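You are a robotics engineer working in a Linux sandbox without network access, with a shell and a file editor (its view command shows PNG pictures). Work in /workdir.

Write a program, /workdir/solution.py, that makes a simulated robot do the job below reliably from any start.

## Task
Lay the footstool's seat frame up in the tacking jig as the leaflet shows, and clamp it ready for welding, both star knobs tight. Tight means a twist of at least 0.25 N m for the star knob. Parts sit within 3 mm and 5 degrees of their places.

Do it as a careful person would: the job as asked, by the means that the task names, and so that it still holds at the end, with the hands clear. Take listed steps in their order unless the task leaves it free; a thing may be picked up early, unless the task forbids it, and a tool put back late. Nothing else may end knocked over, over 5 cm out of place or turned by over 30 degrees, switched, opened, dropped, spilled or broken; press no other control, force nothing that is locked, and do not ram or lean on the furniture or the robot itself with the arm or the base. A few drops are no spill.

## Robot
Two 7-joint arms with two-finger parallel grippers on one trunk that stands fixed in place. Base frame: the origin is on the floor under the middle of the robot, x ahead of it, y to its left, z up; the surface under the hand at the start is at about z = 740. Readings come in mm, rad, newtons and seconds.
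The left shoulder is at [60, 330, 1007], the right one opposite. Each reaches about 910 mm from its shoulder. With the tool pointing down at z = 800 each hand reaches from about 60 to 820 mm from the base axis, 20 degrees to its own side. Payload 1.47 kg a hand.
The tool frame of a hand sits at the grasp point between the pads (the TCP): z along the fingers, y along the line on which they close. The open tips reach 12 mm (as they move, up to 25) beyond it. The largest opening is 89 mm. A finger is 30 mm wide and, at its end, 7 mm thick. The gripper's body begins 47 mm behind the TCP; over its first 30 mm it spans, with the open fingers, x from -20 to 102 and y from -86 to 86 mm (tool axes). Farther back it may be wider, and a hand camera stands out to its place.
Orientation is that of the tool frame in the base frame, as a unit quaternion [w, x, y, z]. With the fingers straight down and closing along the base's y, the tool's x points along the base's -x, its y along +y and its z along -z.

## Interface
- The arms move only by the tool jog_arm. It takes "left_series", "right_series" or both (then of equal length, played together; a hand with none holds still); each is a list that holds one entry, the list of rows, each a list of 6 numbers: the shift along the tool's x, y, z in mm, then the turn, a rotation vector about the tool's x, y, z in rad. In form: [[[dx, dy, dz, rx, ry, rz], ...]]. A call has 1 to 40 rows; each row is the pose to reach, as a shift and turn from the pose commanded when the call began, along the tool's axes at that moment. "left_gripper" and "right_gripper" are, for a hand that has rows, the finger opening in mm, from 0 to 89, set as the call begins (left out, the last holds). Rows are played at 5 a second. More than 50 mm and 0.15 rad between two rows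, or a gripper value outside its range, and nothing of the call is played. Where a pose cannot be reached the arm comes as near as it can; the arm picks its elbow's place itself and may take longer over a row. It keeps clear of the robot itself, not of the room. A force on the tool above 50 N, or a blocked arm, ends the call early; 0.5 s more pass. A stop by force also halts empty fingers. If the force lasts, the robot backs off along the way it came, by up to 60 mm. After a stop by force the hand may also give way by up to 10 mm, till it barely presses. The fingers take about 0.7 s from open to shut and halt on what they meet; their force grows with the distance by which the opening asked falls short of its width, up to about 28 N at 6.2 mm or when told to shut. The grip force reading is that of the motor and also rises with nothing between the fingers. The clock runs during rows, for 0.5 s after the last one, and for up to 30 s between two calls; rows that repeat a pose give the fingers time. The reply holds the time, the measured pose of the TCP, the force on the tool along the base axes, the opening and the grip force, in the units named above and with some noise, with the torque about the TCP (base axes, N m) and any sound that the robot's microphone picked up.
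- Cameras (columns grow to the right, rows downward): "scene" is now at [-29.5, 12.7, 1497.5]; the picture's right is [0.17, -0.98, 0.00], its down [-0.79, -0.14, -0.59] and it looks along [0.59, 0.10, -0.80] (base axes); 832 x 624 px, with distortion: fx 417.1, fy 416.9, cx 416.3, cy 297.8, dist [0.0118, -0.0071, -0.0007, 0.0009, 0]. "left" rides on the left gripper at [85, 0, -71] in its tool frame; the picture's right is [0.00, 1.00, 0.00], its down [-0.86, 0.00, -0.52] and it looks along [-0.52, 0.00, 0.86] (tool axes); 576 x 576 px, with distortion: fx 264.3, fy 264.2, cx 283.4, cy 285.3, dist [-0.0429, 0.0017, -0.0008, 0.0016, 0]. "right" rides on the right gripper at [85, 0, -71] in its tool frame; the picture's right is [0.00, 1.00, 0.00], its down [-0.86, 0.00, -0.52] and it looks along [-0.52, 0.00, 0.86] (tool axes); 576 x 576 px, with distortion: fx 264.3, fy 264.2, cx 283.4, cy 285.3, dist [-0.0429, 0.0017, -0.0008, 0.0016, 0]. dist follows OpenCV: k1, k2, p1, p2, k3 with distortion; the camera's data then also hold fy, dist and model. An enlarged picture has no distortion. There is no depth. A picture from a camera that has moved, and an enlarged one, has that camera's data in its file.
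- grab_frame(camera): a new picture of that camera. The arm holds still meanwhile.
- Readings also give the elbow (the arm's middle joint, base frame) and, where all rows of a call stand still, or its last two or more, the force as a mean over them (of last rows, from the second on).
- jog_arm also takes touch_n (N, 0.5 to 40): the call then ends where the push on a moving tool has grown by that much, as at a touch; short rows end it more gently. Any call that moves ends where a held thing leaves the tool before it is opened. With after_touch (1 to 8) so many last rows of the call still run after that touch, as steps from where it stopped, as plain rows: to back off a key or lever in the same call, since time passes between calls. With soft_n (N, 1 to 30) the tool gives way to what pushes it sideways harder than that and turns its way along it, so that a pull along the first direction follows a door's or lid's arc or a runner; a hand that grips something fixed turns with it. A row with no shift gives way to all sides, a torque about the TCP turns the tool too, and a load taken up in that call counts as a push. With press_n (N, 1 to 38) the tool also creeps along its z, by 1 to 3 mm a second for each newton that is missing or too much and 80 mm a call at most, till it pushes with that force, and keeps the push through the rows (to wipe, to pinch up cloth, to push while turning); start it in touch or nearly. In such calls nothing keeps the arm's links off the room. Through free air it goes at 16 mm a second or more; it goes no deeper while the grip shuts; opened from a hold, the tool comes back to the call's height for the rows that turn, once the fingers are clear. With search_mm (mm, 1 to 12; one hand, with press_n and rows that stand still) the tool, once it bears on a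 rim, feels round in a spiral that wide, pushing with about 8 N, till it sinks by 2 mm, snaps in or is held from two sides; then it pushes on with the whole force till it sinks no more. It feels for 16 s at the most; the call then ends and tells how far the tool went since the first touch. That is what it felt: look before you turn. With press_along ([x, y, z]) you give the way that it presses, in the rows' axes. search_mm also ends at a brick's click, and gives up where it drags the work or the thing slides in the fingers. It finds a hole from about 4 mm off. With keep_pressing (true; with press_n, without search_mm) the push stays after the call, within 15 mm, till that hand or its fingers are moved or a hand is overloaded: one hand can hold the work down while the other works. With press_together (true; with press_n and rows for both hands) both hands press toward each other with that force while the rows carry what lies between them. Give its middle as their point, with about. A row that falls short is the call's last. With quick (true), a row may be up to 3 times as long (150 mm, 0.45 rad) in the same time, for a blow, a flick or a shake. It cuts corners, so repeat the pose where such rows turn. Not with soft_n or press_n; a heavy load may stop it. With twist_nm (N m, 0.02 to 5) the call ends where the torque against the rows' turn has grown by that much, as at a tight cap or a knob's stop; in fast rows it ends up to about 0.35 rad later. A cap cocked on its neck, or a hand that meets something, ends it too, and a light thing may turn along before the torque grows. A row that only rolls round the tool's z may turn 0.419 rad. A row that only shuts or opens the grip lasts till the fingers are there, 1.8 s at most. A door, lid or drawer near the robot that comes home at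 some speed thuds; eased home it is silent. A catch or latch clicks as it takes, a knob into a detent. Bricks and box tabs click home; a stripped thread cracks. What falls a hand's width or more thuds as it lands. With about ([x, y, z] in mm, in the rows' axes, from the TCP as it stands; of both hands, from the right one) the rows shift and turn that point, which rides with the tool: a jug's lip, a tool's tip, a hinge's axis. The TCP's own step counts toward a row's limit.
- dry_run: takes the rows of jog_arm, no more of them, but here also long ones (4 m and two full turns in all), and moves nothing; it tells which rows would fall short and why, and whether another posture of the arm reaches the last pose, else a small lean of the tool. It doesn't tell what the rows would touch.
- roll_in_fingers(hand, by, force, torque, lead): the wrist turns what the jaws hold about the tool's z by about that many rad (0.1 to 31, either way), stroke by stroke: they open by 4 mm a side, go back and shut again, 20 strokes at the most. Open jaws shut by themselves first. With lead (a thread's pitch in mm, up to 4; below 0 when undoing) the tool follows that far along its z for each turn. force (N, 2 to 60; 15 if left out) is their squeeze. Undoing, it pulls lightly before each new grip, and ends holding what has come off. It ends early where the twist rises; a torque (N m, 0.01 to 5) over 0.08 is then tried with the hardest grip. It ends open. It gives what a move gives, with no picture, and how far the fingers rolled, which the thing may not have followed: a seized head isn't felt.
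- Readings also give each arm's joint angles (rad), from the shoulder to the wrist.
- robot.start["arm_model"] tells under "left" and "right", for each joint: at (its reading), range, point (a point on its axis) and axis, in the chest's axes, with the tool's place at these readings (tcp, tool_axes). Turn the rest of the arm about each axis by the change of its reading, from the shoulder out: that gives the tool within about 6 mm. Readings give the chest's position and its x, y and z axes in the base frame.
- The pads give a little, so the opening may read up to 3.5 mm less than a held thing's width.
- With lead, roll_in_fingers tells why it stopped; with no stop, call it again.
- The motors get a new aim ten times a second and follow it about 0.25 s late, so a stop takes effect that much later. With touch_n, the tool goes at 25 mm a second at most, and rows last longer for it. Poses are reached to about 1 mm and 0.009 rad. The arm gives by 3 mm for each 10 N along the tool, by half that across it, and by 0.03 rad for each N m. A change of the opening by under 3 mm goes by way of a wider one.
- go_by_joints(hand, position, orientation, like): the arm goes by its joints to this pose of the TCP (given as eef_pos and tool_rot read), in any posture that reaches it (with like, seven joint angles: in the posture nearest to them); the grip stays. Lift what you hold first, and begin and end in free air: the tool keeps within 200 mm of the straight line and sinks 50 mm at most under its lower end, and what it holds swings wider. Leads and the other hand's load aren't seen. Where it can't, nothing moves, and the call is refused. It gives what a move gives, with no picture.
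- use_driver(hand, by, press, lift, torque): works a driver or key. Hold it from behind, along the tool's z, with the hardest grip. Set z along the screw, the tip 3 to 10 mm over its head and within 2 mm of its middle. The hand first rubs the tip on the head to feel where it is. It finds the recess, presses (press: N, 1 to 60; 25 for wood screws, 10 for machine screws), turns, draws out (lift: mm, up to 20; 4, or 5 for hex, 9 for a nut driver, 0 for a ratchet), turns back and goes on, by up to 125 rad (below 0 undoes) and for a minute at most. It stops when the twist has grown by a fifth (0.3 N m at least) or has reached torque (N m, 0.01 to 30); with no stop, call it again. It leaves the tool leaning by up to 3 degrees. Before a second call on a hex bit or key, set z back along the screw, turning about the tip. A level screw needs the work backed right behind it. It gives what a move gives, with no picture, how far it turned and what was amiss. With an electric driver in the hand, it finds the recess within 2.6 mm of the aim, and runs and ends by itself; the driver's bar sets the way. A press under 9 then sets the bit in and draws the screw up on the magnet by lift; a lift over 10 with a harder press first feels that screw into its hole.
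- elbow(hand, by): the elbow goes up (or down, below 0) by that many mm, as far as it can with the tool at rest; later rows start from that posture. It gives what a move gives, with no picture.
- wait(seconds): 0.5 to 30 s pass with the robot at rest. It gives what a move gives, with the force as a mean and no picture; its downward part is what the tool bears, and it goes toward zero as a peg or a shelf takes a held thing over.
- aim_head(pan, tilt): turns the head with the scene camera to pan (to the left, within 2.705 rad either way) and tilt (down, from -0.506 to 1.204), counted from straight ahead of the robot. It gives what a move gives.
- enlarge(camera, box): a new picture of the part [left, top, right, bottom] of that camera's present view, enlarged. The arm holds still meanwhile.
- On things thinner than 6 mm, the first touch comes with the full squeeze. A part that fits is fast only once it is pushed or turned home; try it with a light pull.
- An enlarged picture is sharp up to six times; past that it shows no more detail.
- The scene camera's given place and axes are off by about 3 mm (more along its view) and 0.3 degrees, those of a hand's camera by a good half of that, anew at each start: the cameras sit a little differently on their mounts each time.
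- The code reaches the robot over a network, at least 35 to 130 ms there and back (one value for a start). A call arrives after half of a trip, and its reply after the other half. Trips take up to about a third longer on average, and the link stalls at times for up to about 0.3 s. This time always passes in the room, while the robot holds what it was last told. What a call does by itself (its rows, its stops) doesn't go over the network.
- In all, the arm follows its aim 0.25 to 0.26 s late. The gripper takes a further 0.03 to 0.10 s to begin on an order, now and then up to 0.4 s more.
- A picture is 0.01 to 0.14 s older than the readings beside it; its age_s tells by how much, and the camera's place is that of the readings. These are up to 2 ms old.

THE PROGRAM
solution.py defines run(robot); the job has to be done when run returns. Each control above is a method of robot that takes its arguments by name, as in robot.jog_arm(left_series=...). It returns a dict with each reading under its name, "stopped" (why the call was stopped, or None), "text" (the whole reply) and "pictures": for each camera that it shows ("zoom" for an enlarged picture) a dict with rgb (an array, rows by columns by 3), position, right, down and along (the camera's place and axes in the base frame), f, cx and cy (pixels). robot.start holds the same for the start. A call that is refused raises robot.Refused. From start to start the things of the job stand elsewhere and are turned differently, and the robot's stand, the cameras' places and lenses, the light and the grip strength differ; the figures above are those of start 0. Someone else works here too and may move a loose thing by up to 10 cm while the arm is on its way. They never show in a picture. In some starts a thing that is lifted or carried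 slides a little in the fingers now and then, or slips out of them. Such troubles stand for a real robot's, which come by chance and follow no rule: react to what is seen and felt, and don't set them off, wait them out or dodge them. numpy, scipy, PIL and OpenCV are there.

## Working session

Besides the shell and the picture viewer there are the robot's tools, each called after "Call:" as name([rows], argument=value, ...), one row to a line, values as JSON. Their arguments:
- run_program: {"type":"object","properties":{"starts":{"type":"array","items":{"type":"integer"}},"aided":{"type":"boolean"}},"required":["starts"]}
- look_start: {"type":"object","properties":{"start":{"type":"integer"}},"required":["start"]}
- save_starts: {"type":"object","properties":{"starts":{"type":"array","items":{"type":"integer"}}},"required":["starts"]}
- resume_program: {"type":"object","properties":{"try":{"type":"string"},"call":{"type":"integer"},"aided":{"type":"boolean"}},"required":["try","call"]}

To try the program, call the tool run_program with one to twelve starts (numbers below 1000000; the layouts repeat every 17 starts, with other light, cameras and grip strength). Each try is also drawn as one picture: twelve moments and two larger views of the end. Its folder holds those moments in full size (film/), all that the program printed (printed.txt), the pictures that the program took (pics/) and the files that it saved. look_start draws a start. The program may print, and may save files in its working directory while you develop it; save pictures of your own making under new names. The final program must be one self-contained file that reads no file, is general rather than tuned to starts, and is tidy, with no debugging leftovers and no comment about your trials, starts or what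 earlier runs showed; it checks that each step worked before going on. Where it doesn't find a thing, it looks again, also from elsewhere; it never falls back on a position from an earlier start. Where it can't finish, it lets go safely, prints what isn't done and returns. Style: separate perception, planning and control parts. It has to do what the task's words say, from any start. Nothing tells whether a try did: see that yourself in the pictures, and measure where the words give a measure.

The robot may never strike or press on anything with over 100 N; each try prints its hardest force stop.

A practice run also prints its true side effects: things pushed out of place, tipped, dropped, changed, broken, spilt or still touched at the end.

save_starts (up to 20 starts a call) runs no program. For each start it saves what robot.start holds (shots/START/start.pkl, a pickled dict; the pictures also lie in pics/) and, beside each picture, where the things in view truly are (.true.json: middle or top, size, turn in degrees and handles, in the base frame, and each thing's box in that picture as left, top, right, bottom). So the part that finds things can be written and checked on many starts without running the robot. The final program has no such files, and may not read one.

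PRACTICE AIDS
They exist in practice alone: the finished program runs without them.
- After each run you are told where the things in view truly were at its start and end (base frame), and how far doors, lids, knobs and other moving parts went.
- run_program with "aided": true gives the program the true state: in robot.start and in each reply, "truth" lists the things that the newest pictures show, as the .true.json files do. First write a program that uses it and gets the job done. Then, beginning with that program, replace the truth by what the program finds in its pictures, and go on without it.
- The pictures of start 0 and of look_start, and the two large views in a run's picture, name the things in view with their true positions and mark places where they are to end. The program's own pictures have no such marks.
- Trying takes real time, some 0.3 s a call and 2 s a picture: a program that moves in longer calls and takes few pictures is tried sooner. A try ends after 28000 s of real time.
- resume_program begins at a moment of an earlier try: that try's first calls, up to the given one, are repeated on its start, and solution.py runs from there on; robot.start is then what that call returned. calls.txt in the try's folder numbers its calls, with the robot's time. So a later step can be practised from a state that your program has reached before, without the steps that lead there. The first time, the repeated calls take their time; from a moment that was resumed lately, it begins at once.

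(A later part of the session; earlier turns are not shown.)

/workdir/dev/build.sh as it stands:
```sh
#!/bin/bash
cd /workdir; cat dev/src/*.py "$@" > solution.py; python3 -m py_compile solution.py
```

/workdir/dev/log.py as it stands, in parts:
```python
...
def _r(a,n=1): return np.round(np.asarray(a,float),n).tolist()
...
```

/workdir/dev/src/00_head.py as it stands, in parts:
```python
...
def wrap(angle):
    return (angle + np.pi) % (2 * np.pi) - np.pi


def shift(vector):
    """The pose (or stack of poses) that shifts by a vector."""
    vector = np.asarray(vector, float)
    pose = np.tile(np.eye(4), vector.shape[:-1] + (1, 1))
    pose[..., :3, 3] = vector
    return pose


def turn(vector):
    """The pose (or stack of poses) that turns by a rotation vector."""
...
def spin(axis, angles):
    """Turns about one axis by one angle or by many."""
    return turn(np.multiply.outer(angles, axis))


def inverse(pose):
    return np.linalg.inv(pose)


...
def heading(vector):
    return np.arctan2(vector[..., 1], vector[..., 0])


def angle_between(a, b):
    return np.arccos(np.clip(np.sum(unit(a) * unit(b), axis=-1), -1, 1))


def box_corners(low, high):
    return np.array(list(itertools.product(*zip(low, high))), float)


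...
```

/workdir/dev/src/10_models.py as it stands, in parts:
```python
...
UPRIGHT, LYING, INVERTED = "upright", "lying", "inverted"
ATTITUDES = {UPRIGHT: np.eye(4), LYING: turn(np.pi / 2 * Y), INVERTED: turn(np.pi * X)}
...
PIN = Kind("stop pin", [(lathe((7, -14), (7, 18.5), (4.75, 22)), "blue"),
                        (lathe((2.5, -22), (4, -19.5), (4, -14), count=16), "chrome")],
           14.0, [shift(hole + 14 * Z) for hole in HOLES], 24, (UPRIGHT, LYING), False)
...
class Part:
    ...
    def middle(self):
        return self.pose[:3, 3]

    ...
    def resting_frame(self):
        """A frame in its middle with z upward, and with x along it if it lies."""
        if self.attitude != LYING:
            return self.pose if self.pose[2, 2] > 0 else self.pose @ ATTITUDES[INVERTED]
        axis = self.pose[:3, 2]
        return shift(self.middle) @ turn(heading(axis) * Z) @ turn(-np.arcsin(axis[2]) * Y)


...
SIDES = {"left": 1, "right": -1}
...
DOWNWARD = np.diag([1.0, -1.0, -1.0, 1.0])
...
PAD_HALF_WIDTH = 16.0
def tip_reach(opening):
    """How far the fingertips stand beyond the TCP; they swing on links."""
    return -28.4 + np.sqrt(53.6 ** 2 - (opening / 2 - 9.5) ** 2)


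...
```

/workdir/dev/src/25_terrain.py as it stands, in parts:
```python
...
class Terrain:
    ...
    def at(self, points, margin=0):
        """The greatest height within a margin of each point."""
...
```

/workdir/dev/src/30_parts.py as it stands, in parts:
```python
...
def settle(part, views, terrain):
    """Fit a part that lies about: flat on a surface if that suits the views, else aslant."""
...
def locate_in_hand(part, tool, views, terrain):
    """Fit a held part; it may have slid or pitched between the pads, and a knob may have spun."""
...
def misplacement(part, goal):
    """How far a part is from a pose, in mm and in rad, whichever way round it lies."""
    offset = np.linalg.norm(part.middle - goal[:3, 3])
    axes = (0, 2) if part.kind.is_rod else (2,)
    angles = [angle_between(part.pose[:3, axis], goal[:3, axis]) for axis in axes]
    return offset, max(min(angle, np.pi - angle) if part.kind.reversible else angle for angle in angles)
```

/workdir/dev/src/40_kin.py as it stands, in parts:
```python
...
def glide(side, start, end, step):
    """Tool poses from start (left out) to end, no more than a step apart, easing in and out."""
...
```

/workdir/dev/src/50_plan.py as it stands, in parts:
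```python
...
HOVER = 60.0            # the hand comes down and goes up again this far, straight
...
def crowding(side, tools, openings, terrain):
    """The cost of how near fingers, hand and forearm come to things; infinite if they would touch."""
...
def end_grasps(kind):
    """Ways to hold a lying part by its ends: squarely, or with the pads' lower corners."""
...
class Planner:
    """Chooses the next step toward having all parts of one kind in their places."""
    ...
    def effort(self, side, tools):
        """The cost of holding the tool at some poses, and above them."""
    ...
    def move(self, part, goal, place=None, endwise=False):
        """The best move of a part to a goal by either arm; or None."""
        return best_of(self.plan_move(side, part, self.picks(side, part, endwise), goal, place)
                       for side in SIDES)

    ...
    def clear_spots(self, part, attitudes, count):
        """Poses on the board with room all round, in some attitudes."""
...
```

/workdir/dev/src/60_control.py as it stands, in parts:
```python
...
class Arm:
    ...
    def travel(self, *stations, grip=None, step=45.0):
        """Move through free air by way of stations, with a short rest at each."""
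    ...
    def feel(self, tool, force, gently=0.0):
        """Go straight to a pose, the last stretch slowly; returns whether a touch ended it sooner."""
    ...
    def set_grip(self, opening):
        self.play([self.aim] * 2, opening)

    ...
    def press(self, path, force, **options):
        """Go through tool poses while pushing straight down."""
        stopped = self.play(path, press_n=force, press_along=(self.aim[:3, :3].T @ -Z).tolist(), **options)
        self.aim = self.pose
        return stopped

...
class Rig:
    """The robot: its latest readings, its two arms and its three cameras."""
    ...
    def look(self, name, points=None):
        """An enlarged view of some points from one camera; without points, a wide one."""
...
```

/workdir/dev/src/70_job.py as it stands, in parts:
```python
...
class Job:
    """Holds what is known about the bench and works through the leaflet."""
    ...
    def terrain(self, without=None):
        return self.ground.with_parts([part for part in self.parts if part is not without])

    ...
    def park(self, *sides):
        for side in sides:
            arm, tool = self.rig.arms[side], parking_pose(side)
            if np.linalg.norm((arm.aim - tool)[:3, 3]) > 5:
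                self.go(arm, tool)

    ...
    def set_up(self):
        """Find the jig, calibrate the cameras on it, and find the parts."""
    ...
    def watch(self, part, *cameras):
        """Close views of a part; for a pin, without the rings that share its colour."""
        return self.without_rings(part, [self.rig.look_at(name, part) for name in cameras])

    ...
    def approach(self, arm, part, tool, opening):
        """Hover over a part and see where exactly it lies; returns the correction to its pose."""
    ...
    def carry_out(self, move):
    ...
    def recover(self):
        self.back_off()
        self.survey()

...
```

View /tmp/a.png

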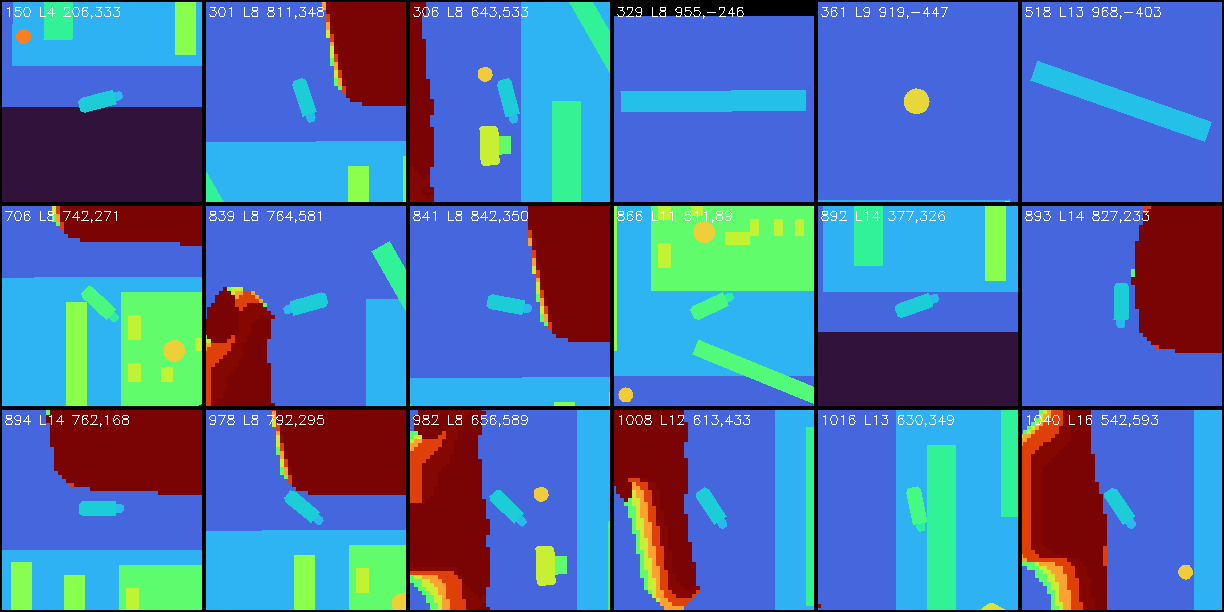

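```bash
cd /workdir/dev && cat > exp.py <<'EOF'


def run(robot):
    job=Job(Rig(robot)); job.set_up(); rig=job.rig; _QUIET[0]=True
    pin=min([p for p in job.parts if p.kind is PIN and p.attitude==LYING],key=lambda p:p.middle[0])
    def planner(): return Planner(job.jig,job.ground,job.parts)
    # to a roomy spot on the bench or board
    home=None
    def bring():
        for pose in planner().clear_spots(pin,spin(Z,np.array([np.pi,np.pi+.8,np.pi-.8,np.pi/2,-np.pi/2]))@ATTITUDES[LYING],25):
            if job.terrain(pin).at(pose[:3,3][None],45)[0]<752 and (m:=planner().move(pin,pose)): return job.carry_out(m)
        for pose in planner().clear_spots(pin,spin(Z,np.array([np.pi,np.pi+.8,np.pi-.8,np.pi/2,-np.pi/2]))@ATTITUDES[LYING],25):
            if (m:=planner().move(pin,pose)): return job.carry_out(m)
    bring(); print('at',_r(pin.middle),_r(pin.pose[:3,2],2),[ (r,float(job.terrain(pin).at(pin.middle[None],r)[0])) for r in (25,35,45)])
    def see(arm,expect):
        views=[rig.look(n,pin.middle+box_corners((-70,-70,-7),(70,70,7))) for n in ('left','right','scene')]
        best=None
        for k in np.arange(-40,41,8):
            for j in (-10,0,10):
                q=settle(Part(PIN,shift(expect.resting_frame[:3,:2]@(j,k))@expect.pose),views,job.terrain(pin))
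                if best is None or q.match>best.match: best=q
        F=pin.resting_frame; d=(best.middle-pin.middle)@F[:3,:3]; a=np.degrees(wrap(heading(best.pose[:3,2])-heading(pin.pose[:3,2])))
        pin.pose=best.pose; return f'moved {_r(d)} turned {a:.0f} m{best.match:.2f}'
    def drag(name,along,across,tilt,yaw,force):
        F=pin.resting_frame; best=None
        for side in SIDES:
          for flip in (0,np.pi):
            for t in {tilt,-tilt}:
                t=np.radians(t); e=-np.sign(t)*PAD_HALF_WIDTH*X*(abs(tilt)>15)+tip_reach(0.)*Z
                tool=F@shift((0,-across/2,7))@turn((np.radians(yaw)+flip)*Z)@DOWNWARD@turn(t*Y)@shift(-e)
                path=shift(np.outer(np.linspace(0,1,6),F[:3,:2]@(along,2*across)))@tool
                c=planner().effort(side,path).mean()+crowding(side,path,(0.,),job.terrain(pin)).max()
                if best is None or c<best[0]: best=(c,side,path)
        c,side,path=best
        if not np.isfinite(c): print(name,'no pose'); return
        arm=rig.arms[side]; job.park(*(s for s in SIDES if s!=side))
        path=job.approach(arm,pin,path[0],0.)@path
        hit=arm.feel(shift(-3*Z)@path[0],2.,gently=10); e0=(arm.pose-path[0])[:3,3]
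        st=arm.press([arm.aim]*3+[r for a,b in zip(path,path[1:]) for r in glide(side,a,b,4.)]+[path[-1]],force); e1=(arm.pose-path[-1])[:3,3]
        arm.travel(shift(4*Z)@arm.aim,step=2.); arm.travel(shift(HOVER*Z)@arm.aim,step=15.)
        print(name,hit,_r(e0),_r(e1),st,see(arm,Part(PIN,shift(F[:3,:2]@(along,across))@pin.pose)))
    def grasp(name,tools,width,opening):
        best=None
        for side in SIDES:
            T=pin.resting_frame@tools; c=planner().effort(side,T)+crowding(side,T,(opening,width),job.terrain(pin))*(name[0]!='r')
            if best is None or c.min()<best[0]: best=(c.min(),side,T[c.argmin()])
        c,side,tool=best
        if not np.isfinite(c): print(name,'no pose'); return
        arm=rig.arms[side]; job.park(*(s for s in SIDES if s!=side))
        tool=job.approach(arm,pin,tool,opening)@tool
        hit=arm.feel(tool,3.); e0=(arm.pose-tool)[:3,3]; arm.set_grip(0.); w0=arm.opening
        arm.travel(shift(30*Z)@tool,step=15.); arm.travel(shift((0,30,30))@tool,shift(30*Z)@tool); w1=arm.opening
        g=Part(PIN,arm.pose@inverse(tool)@pin.pose); s=locate_in_hand(g,arm.pose,job.watch(g,*SIDES),job.terrain(pin))
        arm.feel(shift(-2*Z)@tool,3.,gently=8); arm.set_grip(w1+4.4); arm.travel(shift(HOVER*Z)@tool,step=15.)
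        print(name,hit,_r(e0),w0,w1,'hand',_r(s.middle-g.middle),_r(np.degrees(misplacement(s,g.pose)[1])),round(s.match,2),see(arm,pin))
    E=end_grasps(PIN)[0]; ln=np.degrees(angle_between(E[:,:3,2],-Z)).round()
    def rolled(deg): return spin(X,np.radians([deg,-deg]))[:,None]@shift((4,0,-4.8))@spin(Z,np.array([0,np.pi]))@DOWNWARD@shift(-tip_reach(14.)*Z)
    trials=[lambda:grasp('end 0 aside',E[[0,2,15,17]],44.,49.),lambda:grasp('end 20',E[ln==20],44.,49.),lambda:grasp('end 40',E[ln==40],44.,54.),lambda:grasp('end 60',E[ln==60],44.,49.),
      lambda:grasp('rolled 8',rolled(8).reshape(-1,4,4),14.,19.),
      lambda:drag('axial flat',20,0,0,90,6.),lambda:drag('axial tilt30',-20,0,30,0,6.),lambda:drag('axial tilt30 skew40',20,0,30,40,6.),lambda:drag('axial tilt12 across',-20,0,12,90,6.),
      lambda:drag('roll flat',0,18,0,90,4.),lambda:drag('roll tilt12',0,-18,12,90,4.)]
    for t in trials:
        try: t()
        except Trouble as e:
            print('TROUBLE',e); job.recover(); _QUIET[0]=True
            pin=min([p for p in job.parts if p.kind is PIN and p.attitude==LYING],key=lambda p:p.middle[0])
EOF
cd ..; bash dev/build.sh dev/log.py dev/exp.py
```

```text
(no output)
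```

Call:
run_program(starts=[14,6])

```text
start 14: the program ran to its end; ended at 342 s after 194 calls; force stops 0; side effects: none; picture: runs/018_start14/film.png
truly, at the start (base frame, mm): blue stop pin middle [404.0, 141.0, 772.0], turned 109.0 degrees; blue stop pin middle [415.0, 437.0, 762.0], turned 37.0 degrees; blue stop pin middle [748.0, 175.0, 747.0], turned -91.0 degrees; blue stop pin middle [356.0, 337.0, 747.0], turned 90.0 degrees; long tube middle [555.0, 195.0, 760.0], turned 0.0 degrees; short tube middle [471.0, 248.0, 760.0], turned 0.0 degrees; red clamp bar middle [615.0, 305.0, 756.0], turned 0.0 degrees; long tube middle [555.0, -215.0, 760.0], turned 0.0 degrees; short tube middle [639.0, 248.0, 760.0], turned 0.0 degrees; red clamp bar middle [615.0, -325.0, 756.0], turned 0.0 degrees; thin tube middle [471.0, -268.0, 757.0], turned 0.0 degrees; thin tube middle [754.0, -331.0, 747.0], turned -106.0 degrees; thin tube middle [427.0, -80.0, 757.0], turned -90.0 degrees; round leg socket middle [684.0, -456.0, 761.0], turned -137.0 degrees; round leg socket middle [537.0, -422.0, 771.0], turned 171.0 degrees; round leg socket middle [617.0, -279.0, 771.0], turned -133.0 degrees
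truly, at the end (base frame, mm): blue stop pin middle [404.0, 141.0, 772.0], turned 109.0 degrees; blue stop pin middle [415.0, 437.0, 762.0], turned 37.0 degrees; blue stop pin middle [748.0, 175.0, 747.0], turned -91.0 degrees; blue stop pin middle [427.0, 38.0, 757.0], turned 45.0 degrees; long tube middle [555.0, 195.0, 760.0], turned 0.0 degrees; short tube middle [471.0, 248.0, 760.0], turned 0.0 degrees; red clamp bar middle [615.0, 305.0, 756.0], turned 0.0 degrees; long tube middle [555.0, -215.0, 760.0], turned 0.0 degrees; short tube middle [639.0, 248.0, 760.0], turned 0.0 degrees; red clamp bar middle [615.0, -325.0, 756.0], turned 0.0 degrees; thin tube middle [471.0, -268.0, 757.0], turned 0.0 degrees; thin tube middle [754.0, -331.0, 747.0], turned -106.0 degrees; thin tube middle [427.0, -80.0, 757.0], turned -90.0 degrees; round leg socket middle [684.0, -456.0, 761.0], turned -137.0 degrees; round leg socket middle [537.0, -422.0, 771.0], turned 171.0 degrees; round leg socket middle [617.0, -279.0, 771.0], turned -133.0 degrees
at [420.5, 30.5, 757.0] [-0.7, 0.71, 0.0] [(25, 749.9842529296875), (35, 749.9842529296875), (45, 779.9877319335938)]
end 0 aside False [0.1, -1.4, 0.8] 44.3 44.3 hand [0.0, -0.0, 0.0] 0.0 0.43 moved [-0.6, -0.1, -0.0] turned 0 m0.95
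end 20 False [-0.8, -0.6, 0.3] 44.2 44.2 hand [-0.0, 0.0, -0.0] 0.0 0.79 moved [0.5, -0.3, -0.1] turned -1 m0.94
end 40 False [-1.4, -0.9, -1.4] 44.3 44.3 hand [-0.0, 0.0, -0.0] 0.0 0.52 moved [0.6, -2.1, -0.6] turned 1 m0.83
end 60 no pose
solution.py:2198: RuntimeWarning: invalid value encountered in multiply
  T=pin.resting_frame@tools; c=planner().effort(side,T)+crowding(side,T,(opening,width),job.terrain(pin))*(name[0]!='r')
rolled 8 no pose
axial flat True [0.0, -0.3, 0.5] [1.9, -1.2, 0.3] None moved [20.3, -0.6, 0.0] turned -0 m0.95
axial tilt30 True [-0.1, 0.3, -0.3] [-0.6, 2.5, -0.5] None moved [-19.5, -2.5, 0.1] turned -0 m0.89
axial tilt30 skew40 True [-0.2, 0.2, -0.1] [1.7, -1.5, -0.7] None moved [18.2, -2.7, 0.6] turned 0 m0.84
axial tilt12 across True [-1.0, -1.2, -0.6] [0.6, -0.5, -0.7] None moved [-19.1, -1.9, -0.4] turned 0 m0.94
roll flat True [0.2, 0.3, -0.2] [0.2, -0.3, -0.2] None moved [1.0, 16.5, -0.1] turned 0 m0.94
roll tilt12 True [-1.1, 0.1, -1.9] [-0.6, -1.4, 1.8] None moved [-1.2, -17.2, 0.0] turned 0 m0.94

start 6: the program ran to its end; ended at 383 s after 191 calls; force stops 0; side effects: none; picture: runs/018_start6/film.png
truly, at the start (base frame, mm): blue stop pin middle [534.0, 349.0, 772.0], turned 79.0 degrees; blue stop pin middle [477.0, 446.0, 747.0], turned 174.0 degrees; blue stop pin middle [593.0, 249.0, 772.0], turned -140.0 degrees; blue stop pin middle [416.0, 295.0, 772.0], turned -178.0 degrees; long tube middle [555.0, 195.0, 760.0], turned 0.0 degrees; short tube middle [471.0, 248.0, 760.0], turned 0.0 degrees; red clamp bar middle [615.0, 305.0, 756.0], turned 0.0 degrees; long tube middle [555.0, -215.0, 760.0], turned 0.0 degrees; short tube middle [558.0, 437.0, 750.0], turned 5.0 degrees; red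 clamp bar middle [760.0, -329.0, 753.0], turned -12.0 degrees; thin tube middle [471.0, -268.0, 757.0], turned 0.0 degrees; thin tube middle [639.0, -268.0, 757.0], turned 0.0 degrees; thin tube middle [427.0, -80.0, 757.0], turned -90.0 degrees; round leg socket middle [363.0, -125.0, 761.0], turned -8.0 degrees; round leg socket middle [613.0, -309.0, 771.0], turned 59.0 degrees; round leg socket middle [474.0, -353.0, 771.0], turned 112.0 degrees
truly, at the end (base frame, mm): blue stop pin middle [534.0, 349.0, 772.0], turned 79.0 degrees; blue stop pin middle [422.0, 128.0, 757.0], turned -89.0 degrees; blue stop pin middle [593.0, 249.0, 772.0], turned -140.0 degrees; blue stop pin middle [416.0, 295.0, 772.0], turned -178.0 degrees; long tube middle [555.0, 195.0, 760.0], turned 0.0 degrees; short tube middle [471.0, 248.0, 760.0], turned 0.0 degrees; red clamp bar middle [615.0, 305.0, 756.0], turned 0.0 degrees; long tube middle [555.0, -215.0, 760.0], turned 0.0 degrees; short tube middle [558.0, 437.0, 750.0], turned 5.0 degrees; red clamp bar middle [761.0, -329.0, 753.0], turned -12.0 degrees; thin tube middle [471.0, -268.0, 757.0], turned 0.0 degrees; thin tube middle [639.0, -268.0, 757.0], turned 0.0 degrees; thin tube middle [427.0, -80.0, 757.0], turned -90.0 degrees; round leg socket middle [363.0, -125.0, 761.0], turned -8.0 degrees; round leg socket middle [613.0, -309.0, 771.0], turned 59.0 degrees; round leg socket middle [474.0, -353.0, 771.0], turned 112.0 degrees
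at [419.9, 131.7, 757.0] [-1.0, -0.02, 0.0] [(25, 750.1499633789062), (35, 750.1499633789062), (45, 750.1499633789062)]
end 0 aside False [-0.0, 0.5, 1.1] 44.0 44.0 hand [0.0, 0.0, 0.0] 0.0 0.67 moved [-0.1, 1.5, -0.3] turned 0 m0.94
end 20 False [-1.3, -1.3, -0.0] 44.1 44.1 hand [0.0, 0.0, 0.0] 0.0 0.51 moved [1.2, -0.8, 0.0] turned 0 m0.93
end 40 no pose
end 60 no pose
solution.py:2198: RuntimeWarning: invalid value encountered in multiply
  T=pin.resting_frame@tools; c=planner().effort(side,T)+crowding(side,T,(opening,width),job.terrain(pin))*(name[0]!='r')
rolled 8 no pose
axial flat True [-1.4, -0.0, 0.1] [1.4, 1.8, 0.1] None moved [18.9, -0.6, 0.3] turned 0 m0.97
axial tilt30 True [-2.0, -0.1, -0.8] [-0.0, -0.4, -1.4] None moved [-20.9, 0.6, -0.1] turned 0 m0.91
axial tilt30 skew40 True [0.3, -1.1, -0.8] [1.5, 0.6, -1.0] None moved [19.7, -0.9, -0.1] turned -0 m0.92
axial tilt12 across True [0.9, 1.6, -0.0] [-0.9, 1.8, -0.5] None moved [-18.4, 3.7, -0.0] turned -0 m0.94
roll flat True [0.2, -0.3, 0.3] [0.2, 1.0, 0.5] None moved [0.2, 19.0, -0.0] turned -0 m0.94
roll tilt12 True [-1.0, 1.1, -1.4] [0.9, -1.1, 2.1] None moved [-1.0, -18.4, 0.2] turned -0 m0.93
```

```bash
cd /workdir; wc -l dev/src/*.py; ls dev; ls runs | tail -20; nproc; free -g; df -h /workdir
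```

```text
  107 dev/src/00_head.py
  164 dev/src/10_models.py
  282 dev/src/20_views.py
   96 dev/src/25_terrain.py
  287 dev/src/30_parts.py
  106 dev/src/40_kin.py
  470 dev/src/50_plan.py
  205 dev/src/60_control.py
  359 dev/src/70_job.py
 2076 total
a.txt
all10.sh
b.txt
ba.py
ba14.pkl
ba2.py
ba3.py
base.py
build.sh
carve.py
collect.py
dbg.py
ed.py
exp.py
jig.png
kin0.py
leaf.png
load.py
log.py
m.png
mc.py
mc.sh
mc1.txt
mc2.txt
mcv.py
med.npy
mont.py
scenes0.png
scenes12.png
scenes6.png
src
t1.py
t10.py
t11.py
t12.py
t13.py
t14.py
t15.py
t16.py
t17.py
t18.py
t19.py
t2.py
t20.py
t21.py
t22.py
t23.py
t24.py
t25.py
t3.py
t4.py
t5.py
t6.py
t7.py
t8.py
t9.py
truth.py
vis.py
vload.py
010_start0
010_start5
014_start18
014_start19
014_start20
014_start21
014_start25
014_start30
015_start4
016_start13
017_start35
017_start36
017_start37
017_start38
017_start42
017_start44
017_start47
017_start48
018_start14
018_start6
2
               total        used        free      shared  buff/cache   available
Mem:               3           0           3           0           0           3
Swap:              0           0           0
Filesystem      Size  Used Avail Use% Mounted on
/dev/vda        252G  3.7G   78G   5% /
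```

```bash
cd /workdir; cat dev/src/70_job.py
```

```text
# =============================================================================
# The job
# =============================================================================

BOARD_VIEWS = (((-60, 400, -20), 0.0, 0.35), ((60, 380, -20), 1.3, 0.1), ((60, 330, -20), -1.5, 0.15))
JIG_VIEWS = ((-2.4, 0.0), (-1.3, 0.55), (-0.3, 0.1), (0.0, 0.6), (1.3, 0.05))     # (yaw, tilt), left hand
HEAD_AIMS = ((0.0, 0.9), (0.5, 0.9), (-0.5, 0.9), (0.0, 0.6))                       # (pan, tilt)
# How high over its place a part first meets something.
ENTRY = {PIN: 8.0, LONG_TUBE: 36.0, SHORT_TUBE: 20.0, THIN_TUBE: 20.0, SOCKET: 20.0, BAR: 26.0, KNOB: 14.0}
THREAD_START = 7.5      # how high over its place a knob's thread takes
TIGHT = 0.45            # N m
MAX_SETBACKS = 20
MAX_STEPS = 80


def shortfall(parts):
    """How many of each kind are lacking among some parts."""
    return {kind: count for kind in LEAFLET_ORDER
            if (count := len(kind.places) - sum(part.kind is kind for part in parts)) > 0}


class Job:
    """Holds what is known about the bench and works through the leaflet."""

    def __init__(self, rig):
        self.rig = rig
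        self.jig = self.ground = None
        self.parts = []
        self.tight = set()      # the places of the knobs that are tight
        self.carried = None     # the move whose part is in a hand
        self.setbacks = 0
        self.failures = []      # tool poses with which a step went wrong

    def goal(self, kind, place):
        return self.jig @ kind.places[place]

    def terrain(self, without=None):
        return self.ground.with_parts([part for part in self.parts if part is not without])

    # ---- getting about

    def go(self, arm, tool, grip=None, cargo=None):
        """Take a hand, and the part in it, to a pose by a clear way."""
        points = np.zeros((0, 3)) if cargo is None else carry(cargo.held, skin([cargo.part.kind.corners], 8.0))
        stations = plan_route(arm.side, arm.aim, tool, round(max(arm.opening, grip or 0)),
                              points, self.terrain(cargo and cargo.part))
        if stations is None:
            raise Trouble(f"there is no clear way for the {arm.side} hand")
        arm.travel(*stations, grip=grip)

    def park(self, *sides):
        for side in sides:
            arm, tool = self.rig.arms[side], parking_pose(side)
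            if np.linalg.norm((arm.aim - tool)[:3, 3]) > 5:
                self.go(arm, tool)

    # ---- looking round

    def tour(self, side, close):
        """Wide views of one half of the board from a hand's camera; on request also close ones of the plate."""
        arm, sign, wide, near = self.rig.arms[side], SIDES[side], [], []
        plate = carry(self.jig, box_corners(-PLATE * (1.05, 0.95, 0), PLATE * (1.05, 0.95, 0)))
        veer = (0.0, 0.35, -0.35)[self.setbacks % 3]       # each new look is from somewhere else
        for target, yaw, tilt in BOARD_VIEWS:
            target = carry(self.jig, np.multiply(target, (1, sign, 1)))
            tool = overview_pose(side, target, (yaw + veer) * sign, tilt, 400)
            if tool is not None:
                arm.travel(tool, grip=MAX_OPENING)
                wide.append(self.rig.look(side))
        for index, (yaw, tilt) in enumerate(JIG_VIEWS):
            tool = overview_pose(side, self.jig[:3, 3], (yaw + veer) * sign, tilt, 320)
            if tool is not None and (close or index in (0, 2)):
                arm.travel(tool)
                near += [self.rig.look(side, plate)] if close else []
                wide += [self.rig.look(side)] if index in (0, 2) else []
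        arm.travel(parking_pose(side))
        near += [self.rig.look(side, plate)] if close else []
        return wide, near

    def ring_views(self, side):
        """Views of a ring from as near as a held part will be."""
        arm, sign, views = self.rig.arms[side], SIDES[side], []
        hole = carry(self.jig, HOLES[0] * (1, -sign, 1))
        for yaw in (0.3, -1.3):
            tools = viewing_poses(hole, sign * yaw + np.linspace(-0.4, 0.4, 5), (0.0, 0.2, 0.4), [165], (0.2,))
            costs = strain(side, tools) + crowding(side, tools, (MAX_OPENING,), self.terrain())
            if np.isfinite(costs.min()):
                self.go(arm, tools[costs.argmin()])
                views.append(self.rig.look(side, hole + box_corners((-30, -30, 0), (30, 30, 0))))
        self.park(side)
        return views

    def half_views(self):
        return [self.rig.look("scene", carry(self.jig, box_corners((-270, -40 * sign, -26), (300, 570 * sign, 0))))
                for sign in SIDES.values()]

    def set_up(self):
        """Find the jig, calibrate the cameras on it, and find the parts."""
        rig = self.rig
        for side, arm in rig.arms.items():
            arm.take_posture(parking_pose(side))
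        if self.setbacks:
            rig.aim_head(*HEAD_AIMS[self.setbacks % len(HEAD_AIMS) - 1])
        self.jig, self.parts = find_jig(rig.look("scene")), []
        if self.jig is None:
            raise Trouble("the jig is not in sight")
        plate = carry(self.jig, box_corners(-PLATE * (1.05, 0.95, 0), PLATE * (1.05, 0.95, 0)))
        close, wide = [rig.look("scene", plate)], self.half_views()
        balance_colours(rig.cameras["scene"], close, self.jig)
        for side in SIDES:
            far, near = self.tour(side, close=True)
            balance_colours(rig.cameras[side], near, self.jig)
            fit_base_error(rig.cameras[side], far + near)
            wide, close = wide + far, close + near
        self.align(close)
        self.take_stock(wide)
        self.align(close + [view for side in SIDES for view in self.ring_views(side)])

    def align(self, views):
        for view in views:
            view.refresh()
        result = calibrate(views, self.jig)
        if result is None or result[1] > 0.6:
            raise Trouble("the jig's rings could not be made out")
        self.jig = result[0]

    def take_stock(self, views):
        """Bring the list of parts and the map of the bench up to date."""
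        for view in views:
            view.refresh()
        grid = work_area(self.jig, 1.0)
        fixtures = [bench := find_bench(views, self.jig)] + [carry(self.jig, solid) for solid in JIG_SOLIDS]
        bare = Terrain(grid, np.zeros(grid.shape, np.float32)).with_solids(fixtures)
        kept, doubtful = [], []
        for part in self.parts:
            around = bare.with_parts([other for other in self.parts if other is not part])
            if part.place is None:
                seen = relocate(part, views, around)
                kept += [seen] if seen.match > GOOD_MATCH else []
            elif part.kind is KNOB:
                seen = locate_on_stud(replace(part, pose=self.goal(KNOB, part.place)), views, around)
                kept += [seen] if seen.match > 0.35 or part.place in self.tight else []
            elif self.is_seated(seen := locate_in_jig(part, self.without_rings(part, views), around)):
                kept.append(part)
            elif seen.match > 0.1:
                doubtful.append(part)
        kept += find_parts(shortfall(kept), views, bare, work_area(self.jig, 2.5), kept)
        for part in kept:
            places = [place for place in range(len(part.kind.places)) if self.is_seated(replace(part, place=place))]
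            if part.place is None and places:
                part.place, part.pose = places[0], self.goal(part.kind, places[0])
        for part in doubtful:
            if part.kind in shortfall(kept) and not any(overlap(part, other) for other in kept):
                kept.append(part)
        self.parts = kept
        self.ground = Terrain(grid, find_clutter(views, self.jig, bench, self.parts)).with_solids(fixtures)

    def survey(self):
        self.park(*SIDES)
        self.take_stock(self.half_views() + [view for side in SIDES for view in self.tour(side, False)[0]])

    def is_seated(self, seen):
        offset, angle = misplacement(seen, self.goal(seen.kind, seen.place))
        return seen.match > 0.35 and offset < 2.7 and angle < np.radians(4)

    def watch(self, part, *cameras):
        """Close views of a part; for a pin, without the rings that share its colour."""
        return self.without_rings(part, [self.rig.look_at(name, part) for name in cameras])

    def without_rings(self, part, views):
        rings = [carry(self.jig, hole + circle(RING_RADIUS + 1.5)) for hole in HOLES]
        return [view.ignoring(rings) for view in views] if part.kind is PIN else views

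    # ---- handling one part

    def approach(self, arm, part, tool, opening):
        """Hover over a part and see where exactly it lies; returns the correction to its pose."""
        self.go(arm, shift(HOVER * Z) @ tool, opening)
        views, terrain = [], self.terrain(part)
        for cameras in ([arm.side], ["scene", *(side for side in SIDES if side != arm.side)]):
            views += self.watch(part, *cameras)
            seen = relocate(part, views, terrain)
            offset, angle = misplacement(seen, part.pose)
            if seen.match > 0.5 and offset < 3.5 and angle < 0.15:
                correction, part.pose = seen.pose @ inverse(part.pose), seen.pose
                arm.trim(shift(HOVER * Z) @ correction @ tool)
                return correction
        raise Trouble(f"a {part.kind.name} is not where it was")

    def drag(self, arm, slide):
        part = slide.part
        path = self.approach(arm, part, slide.pick, 0.0) @ slide.path
        if not arm.feel(shift(-3 * Z) @ path[0], 2.0, gently=10) or arm.pose[2, 3] > path[0, 2, 3] + 3:
            raise Trouble(f"the fingertips did not land on a {part.kind.name}")
        rows = [arm.aim] * 4 + [row for a, b in zip(path, path[1:]) for row in glide(arm.side, a, b, 4.0)]
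        arm.press(rows, 12.0)
        arm.travel(shift(HOVER * Z) @ arm.aim, step=15.0)
        part.pose = slide.target
        self.survey()

    def grip(self, arm, move):
        """Close the fingers on a part."""
        kind = move.part.kind
        move.pick = self.approach(arm, move.part, move.pick, move.opening) @ move.pick
        if arm.feel(move.pick, 3.0) and arm.pose[2, 3] > move.pick[2, 3] + 1.5:
            raise Trouble(f"the fingers touched something on the way to a {kind.name}")
        arm.set_grip(0.0)
        if not arm.holds(move.width):
            raise Trouble(f"the fingers missed a {kind.name}")

    def lift(self, arm, move):
        self.carried, move.part.place = move, None
        move.held = inverse(arm.pose) @ move.pick @ move.held
        arm.travel(shift(HOVER * Z) @ move.pick, step=15.0)

    def check_hold(self, arm, move):
        """See how the part now sits in the fingers."""
        kind = move.part.kind
        if not arm.holds(move.width):
            raise Trouble(f"a {kind.name} slipped in the fingers")
        guess = Part(kind, arm.pose @ move.held)
        views = self.watch(guess, *SIDES, *["scene"] * kind.is_rod)
        move.held = inverse(arm.pose) @ locate_in_hand(guess, arm.pose, views, self.terrain(move.part)).pose

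    def set_down(self, arm, move):
        """Lower the held part till it rests on the board."""
        self.check_hold(arm, move)
        arm.travel(shift(HOVER / 2 * Z) @ move.release, step=15.0)
        arm.feel(shift(-4 * Z) @ move.release, 3.0, gently=12)
        if arm.pose[2, 3] > move.release[2, 3] + 8:
            raise Trouble(f"something lies where a {move.part.kind.name} was to be set down")

    def put_in(self, arm, move):
        """Lower the held part into its place; a knob, as far as it goes without turning."""
        kind = move.part.kind
        nudges = np.outer((-1, 1), self.jig[:3, 0]) if kind in (SHORT_TUBE, THIN_TUBE) else ()
        for _ in range(3):
            self.check_hold(arm, move)
            start = shift((ENTRY[kind] + 6) * Z) @ move.release
            arm.travel(shift((arm.aim - start)[2, 3] * Z) @ start, step=15.0)
            if not arm.feel(start, 3.0):
                arm.trim(start)
                if arm.insert(shift((kind is KNOB) * THREAD_START * Z) @ move.release, nudges):
                    return
            arm.travel(shift((start[2, 3] + 20 - arm.aim[2, 3]) * Z) @ arm.aim, step=15.0)
        raise Trouble(f"a {kind.name} would not go into its place")

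    def tighten(self, arm, move):
        """Run the knob down its stud till the twist rises."""
        left = 2 * np.pi * (THREAD_START / THREAD_PITCH + 5)
        while left > 1:
            rolled, met = arm.screw(min(left, 31.0), TIGHT)
            left -= max(rolled, 3.0)
            if met:
                self.tight.add(move.place)
                return
        raise Trouble("a star knob does not come tight")

    def let_go(self, arm, move):
        if arm.opening < move.width + 2 * RELEASE_GAP:
            arm.set_grip(move.width + 2 * RELEASE_GAP)
        self.carried = None
        arm.travel(shift(HOVER * Z) @ arm.aim, step=15.0)

    def carry_out(self, move):
        arm, part = self.rig.arms[move.side], move.part
        self.park(*(side for side in SIDES if side != move.side))
        if isinstance(move, Slide):
            return self.drag(arm, move)
        self.grip(arm, move)
        if not (part.kind is KNOB and part.place is not None):      # a knob on its stud stays there
            self.lift(arm, move)
            self.go(arm, shift(HOVER * Z) @ move.release, cargo=move)
            (self.set_down if move.place is None else self.put_in)(arm, move)
        part.place = move.place
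        part.pose = move.target if move.place is None else self.goal(part.kind, move.place)
        if part.kind is KNOB and move.place is not None:
            self.carried = None
            self.tighten(arm, move)
        self.let_go(arm, move)
        views = self.watch(part, *SIDES)
        if move.place is None:
            part.pose = relocate(part, views, self.terrain(part)).pose
        elif not self.is_seated(locate_in_jig(part, views, self.terrain(part))):
            raise Trouble(f"a {part.kind.name} does not seem to sit in its place")

    def back_off(self):
        """Put a held part back where it came from, and lift the hands clear."""
        move, self.carried = self.carried, None
        if move and (arm := self.rig.arms[move.side]).opening > 5:
            self.failures.append(move.release)
            rest = move.part.pose @ inverse(move.held)
            with contextlib.suppress(Trouble):
                self.go(arm, shift(HOVER * Z) @ rest, cargo=move)
            arm.feel(shift((rest[2, 3] - 2 - arm.aim[2, 3]) * Z) @ arm.aim, 3.0, gently=12)
            arm.set_grip(arm.opening + 2 * RELEASE_GAP + 1)
        for arm in self.rig.arms.values():
            if arm.pose[2, 3] < PLATE_Z + 100:
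                if arm.reading("finger_force") > 10 and arm.opening > 2:
                    arm.set_grip(arm.opening + 8)
                arm.travel(shift(HOVER * Z) @ arm.aim, step=15.0)

    # ---- the whole

    def missing(self):
        """The kinds of which not all are in place, in the leaflet's order."""
        return list(shortfall([part for part in self.parts if part.place is not None
                               and (part.kind is not KNOB or part.place in self.tight)]))

    def next_move(self):
        kind, planner = self.missing()[0], Planner(self.jig, self.ground, self.parts, self.failures)
        slack = [part for part in self.parts if part.kind is kind is KNOB
                 and part.place is not None and part.place not in self.tight]
        move = planner.move(slack[0], slack[0].pose, slack[0].place) if slack else planner.next_move(kind)
        if move is None:
            raise Trouble(f"no {kind.name} can be brought to its place")
        return move

    def recover(self):
        self.back_off()
        self.survey()

    def work(self):
        """Take one step after the other; after a setback, look at everything anew."""
        look_round = self.set_up
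        for _ in range(MAX_STEPS):
            move = None
            try:
                if look_round:
                    look_round()
                    look_round = None
                if not self.missing():
                    return
                self.carry_out(move := self.next_move())
            except Trouble as trouble:
                self.failures += [move.pick] if move else []
                self.setbacks += 1
                if self.setbacks > MAX_SETBACKS:
                    raise
                print(f"Looking again, as {trouble}.")
                look_round = look_round or self.recover
        raise Trouble("the work does not come to an end")


def run(robot):
    job = Job(Rig(robot))
    try:
        job.work()
        job.survey()
    except Trouble as trouble:
        print(f"Stopped, as {trouble}.")
        with contextlib.suppress(Trouble):
            job.back_off()
    if job.missing():
        print(f"Not done: {', '.join(kind.name + 's' for kind in job.missing())}.")
    else:
        print("The frame is laid up and clamped.")
```

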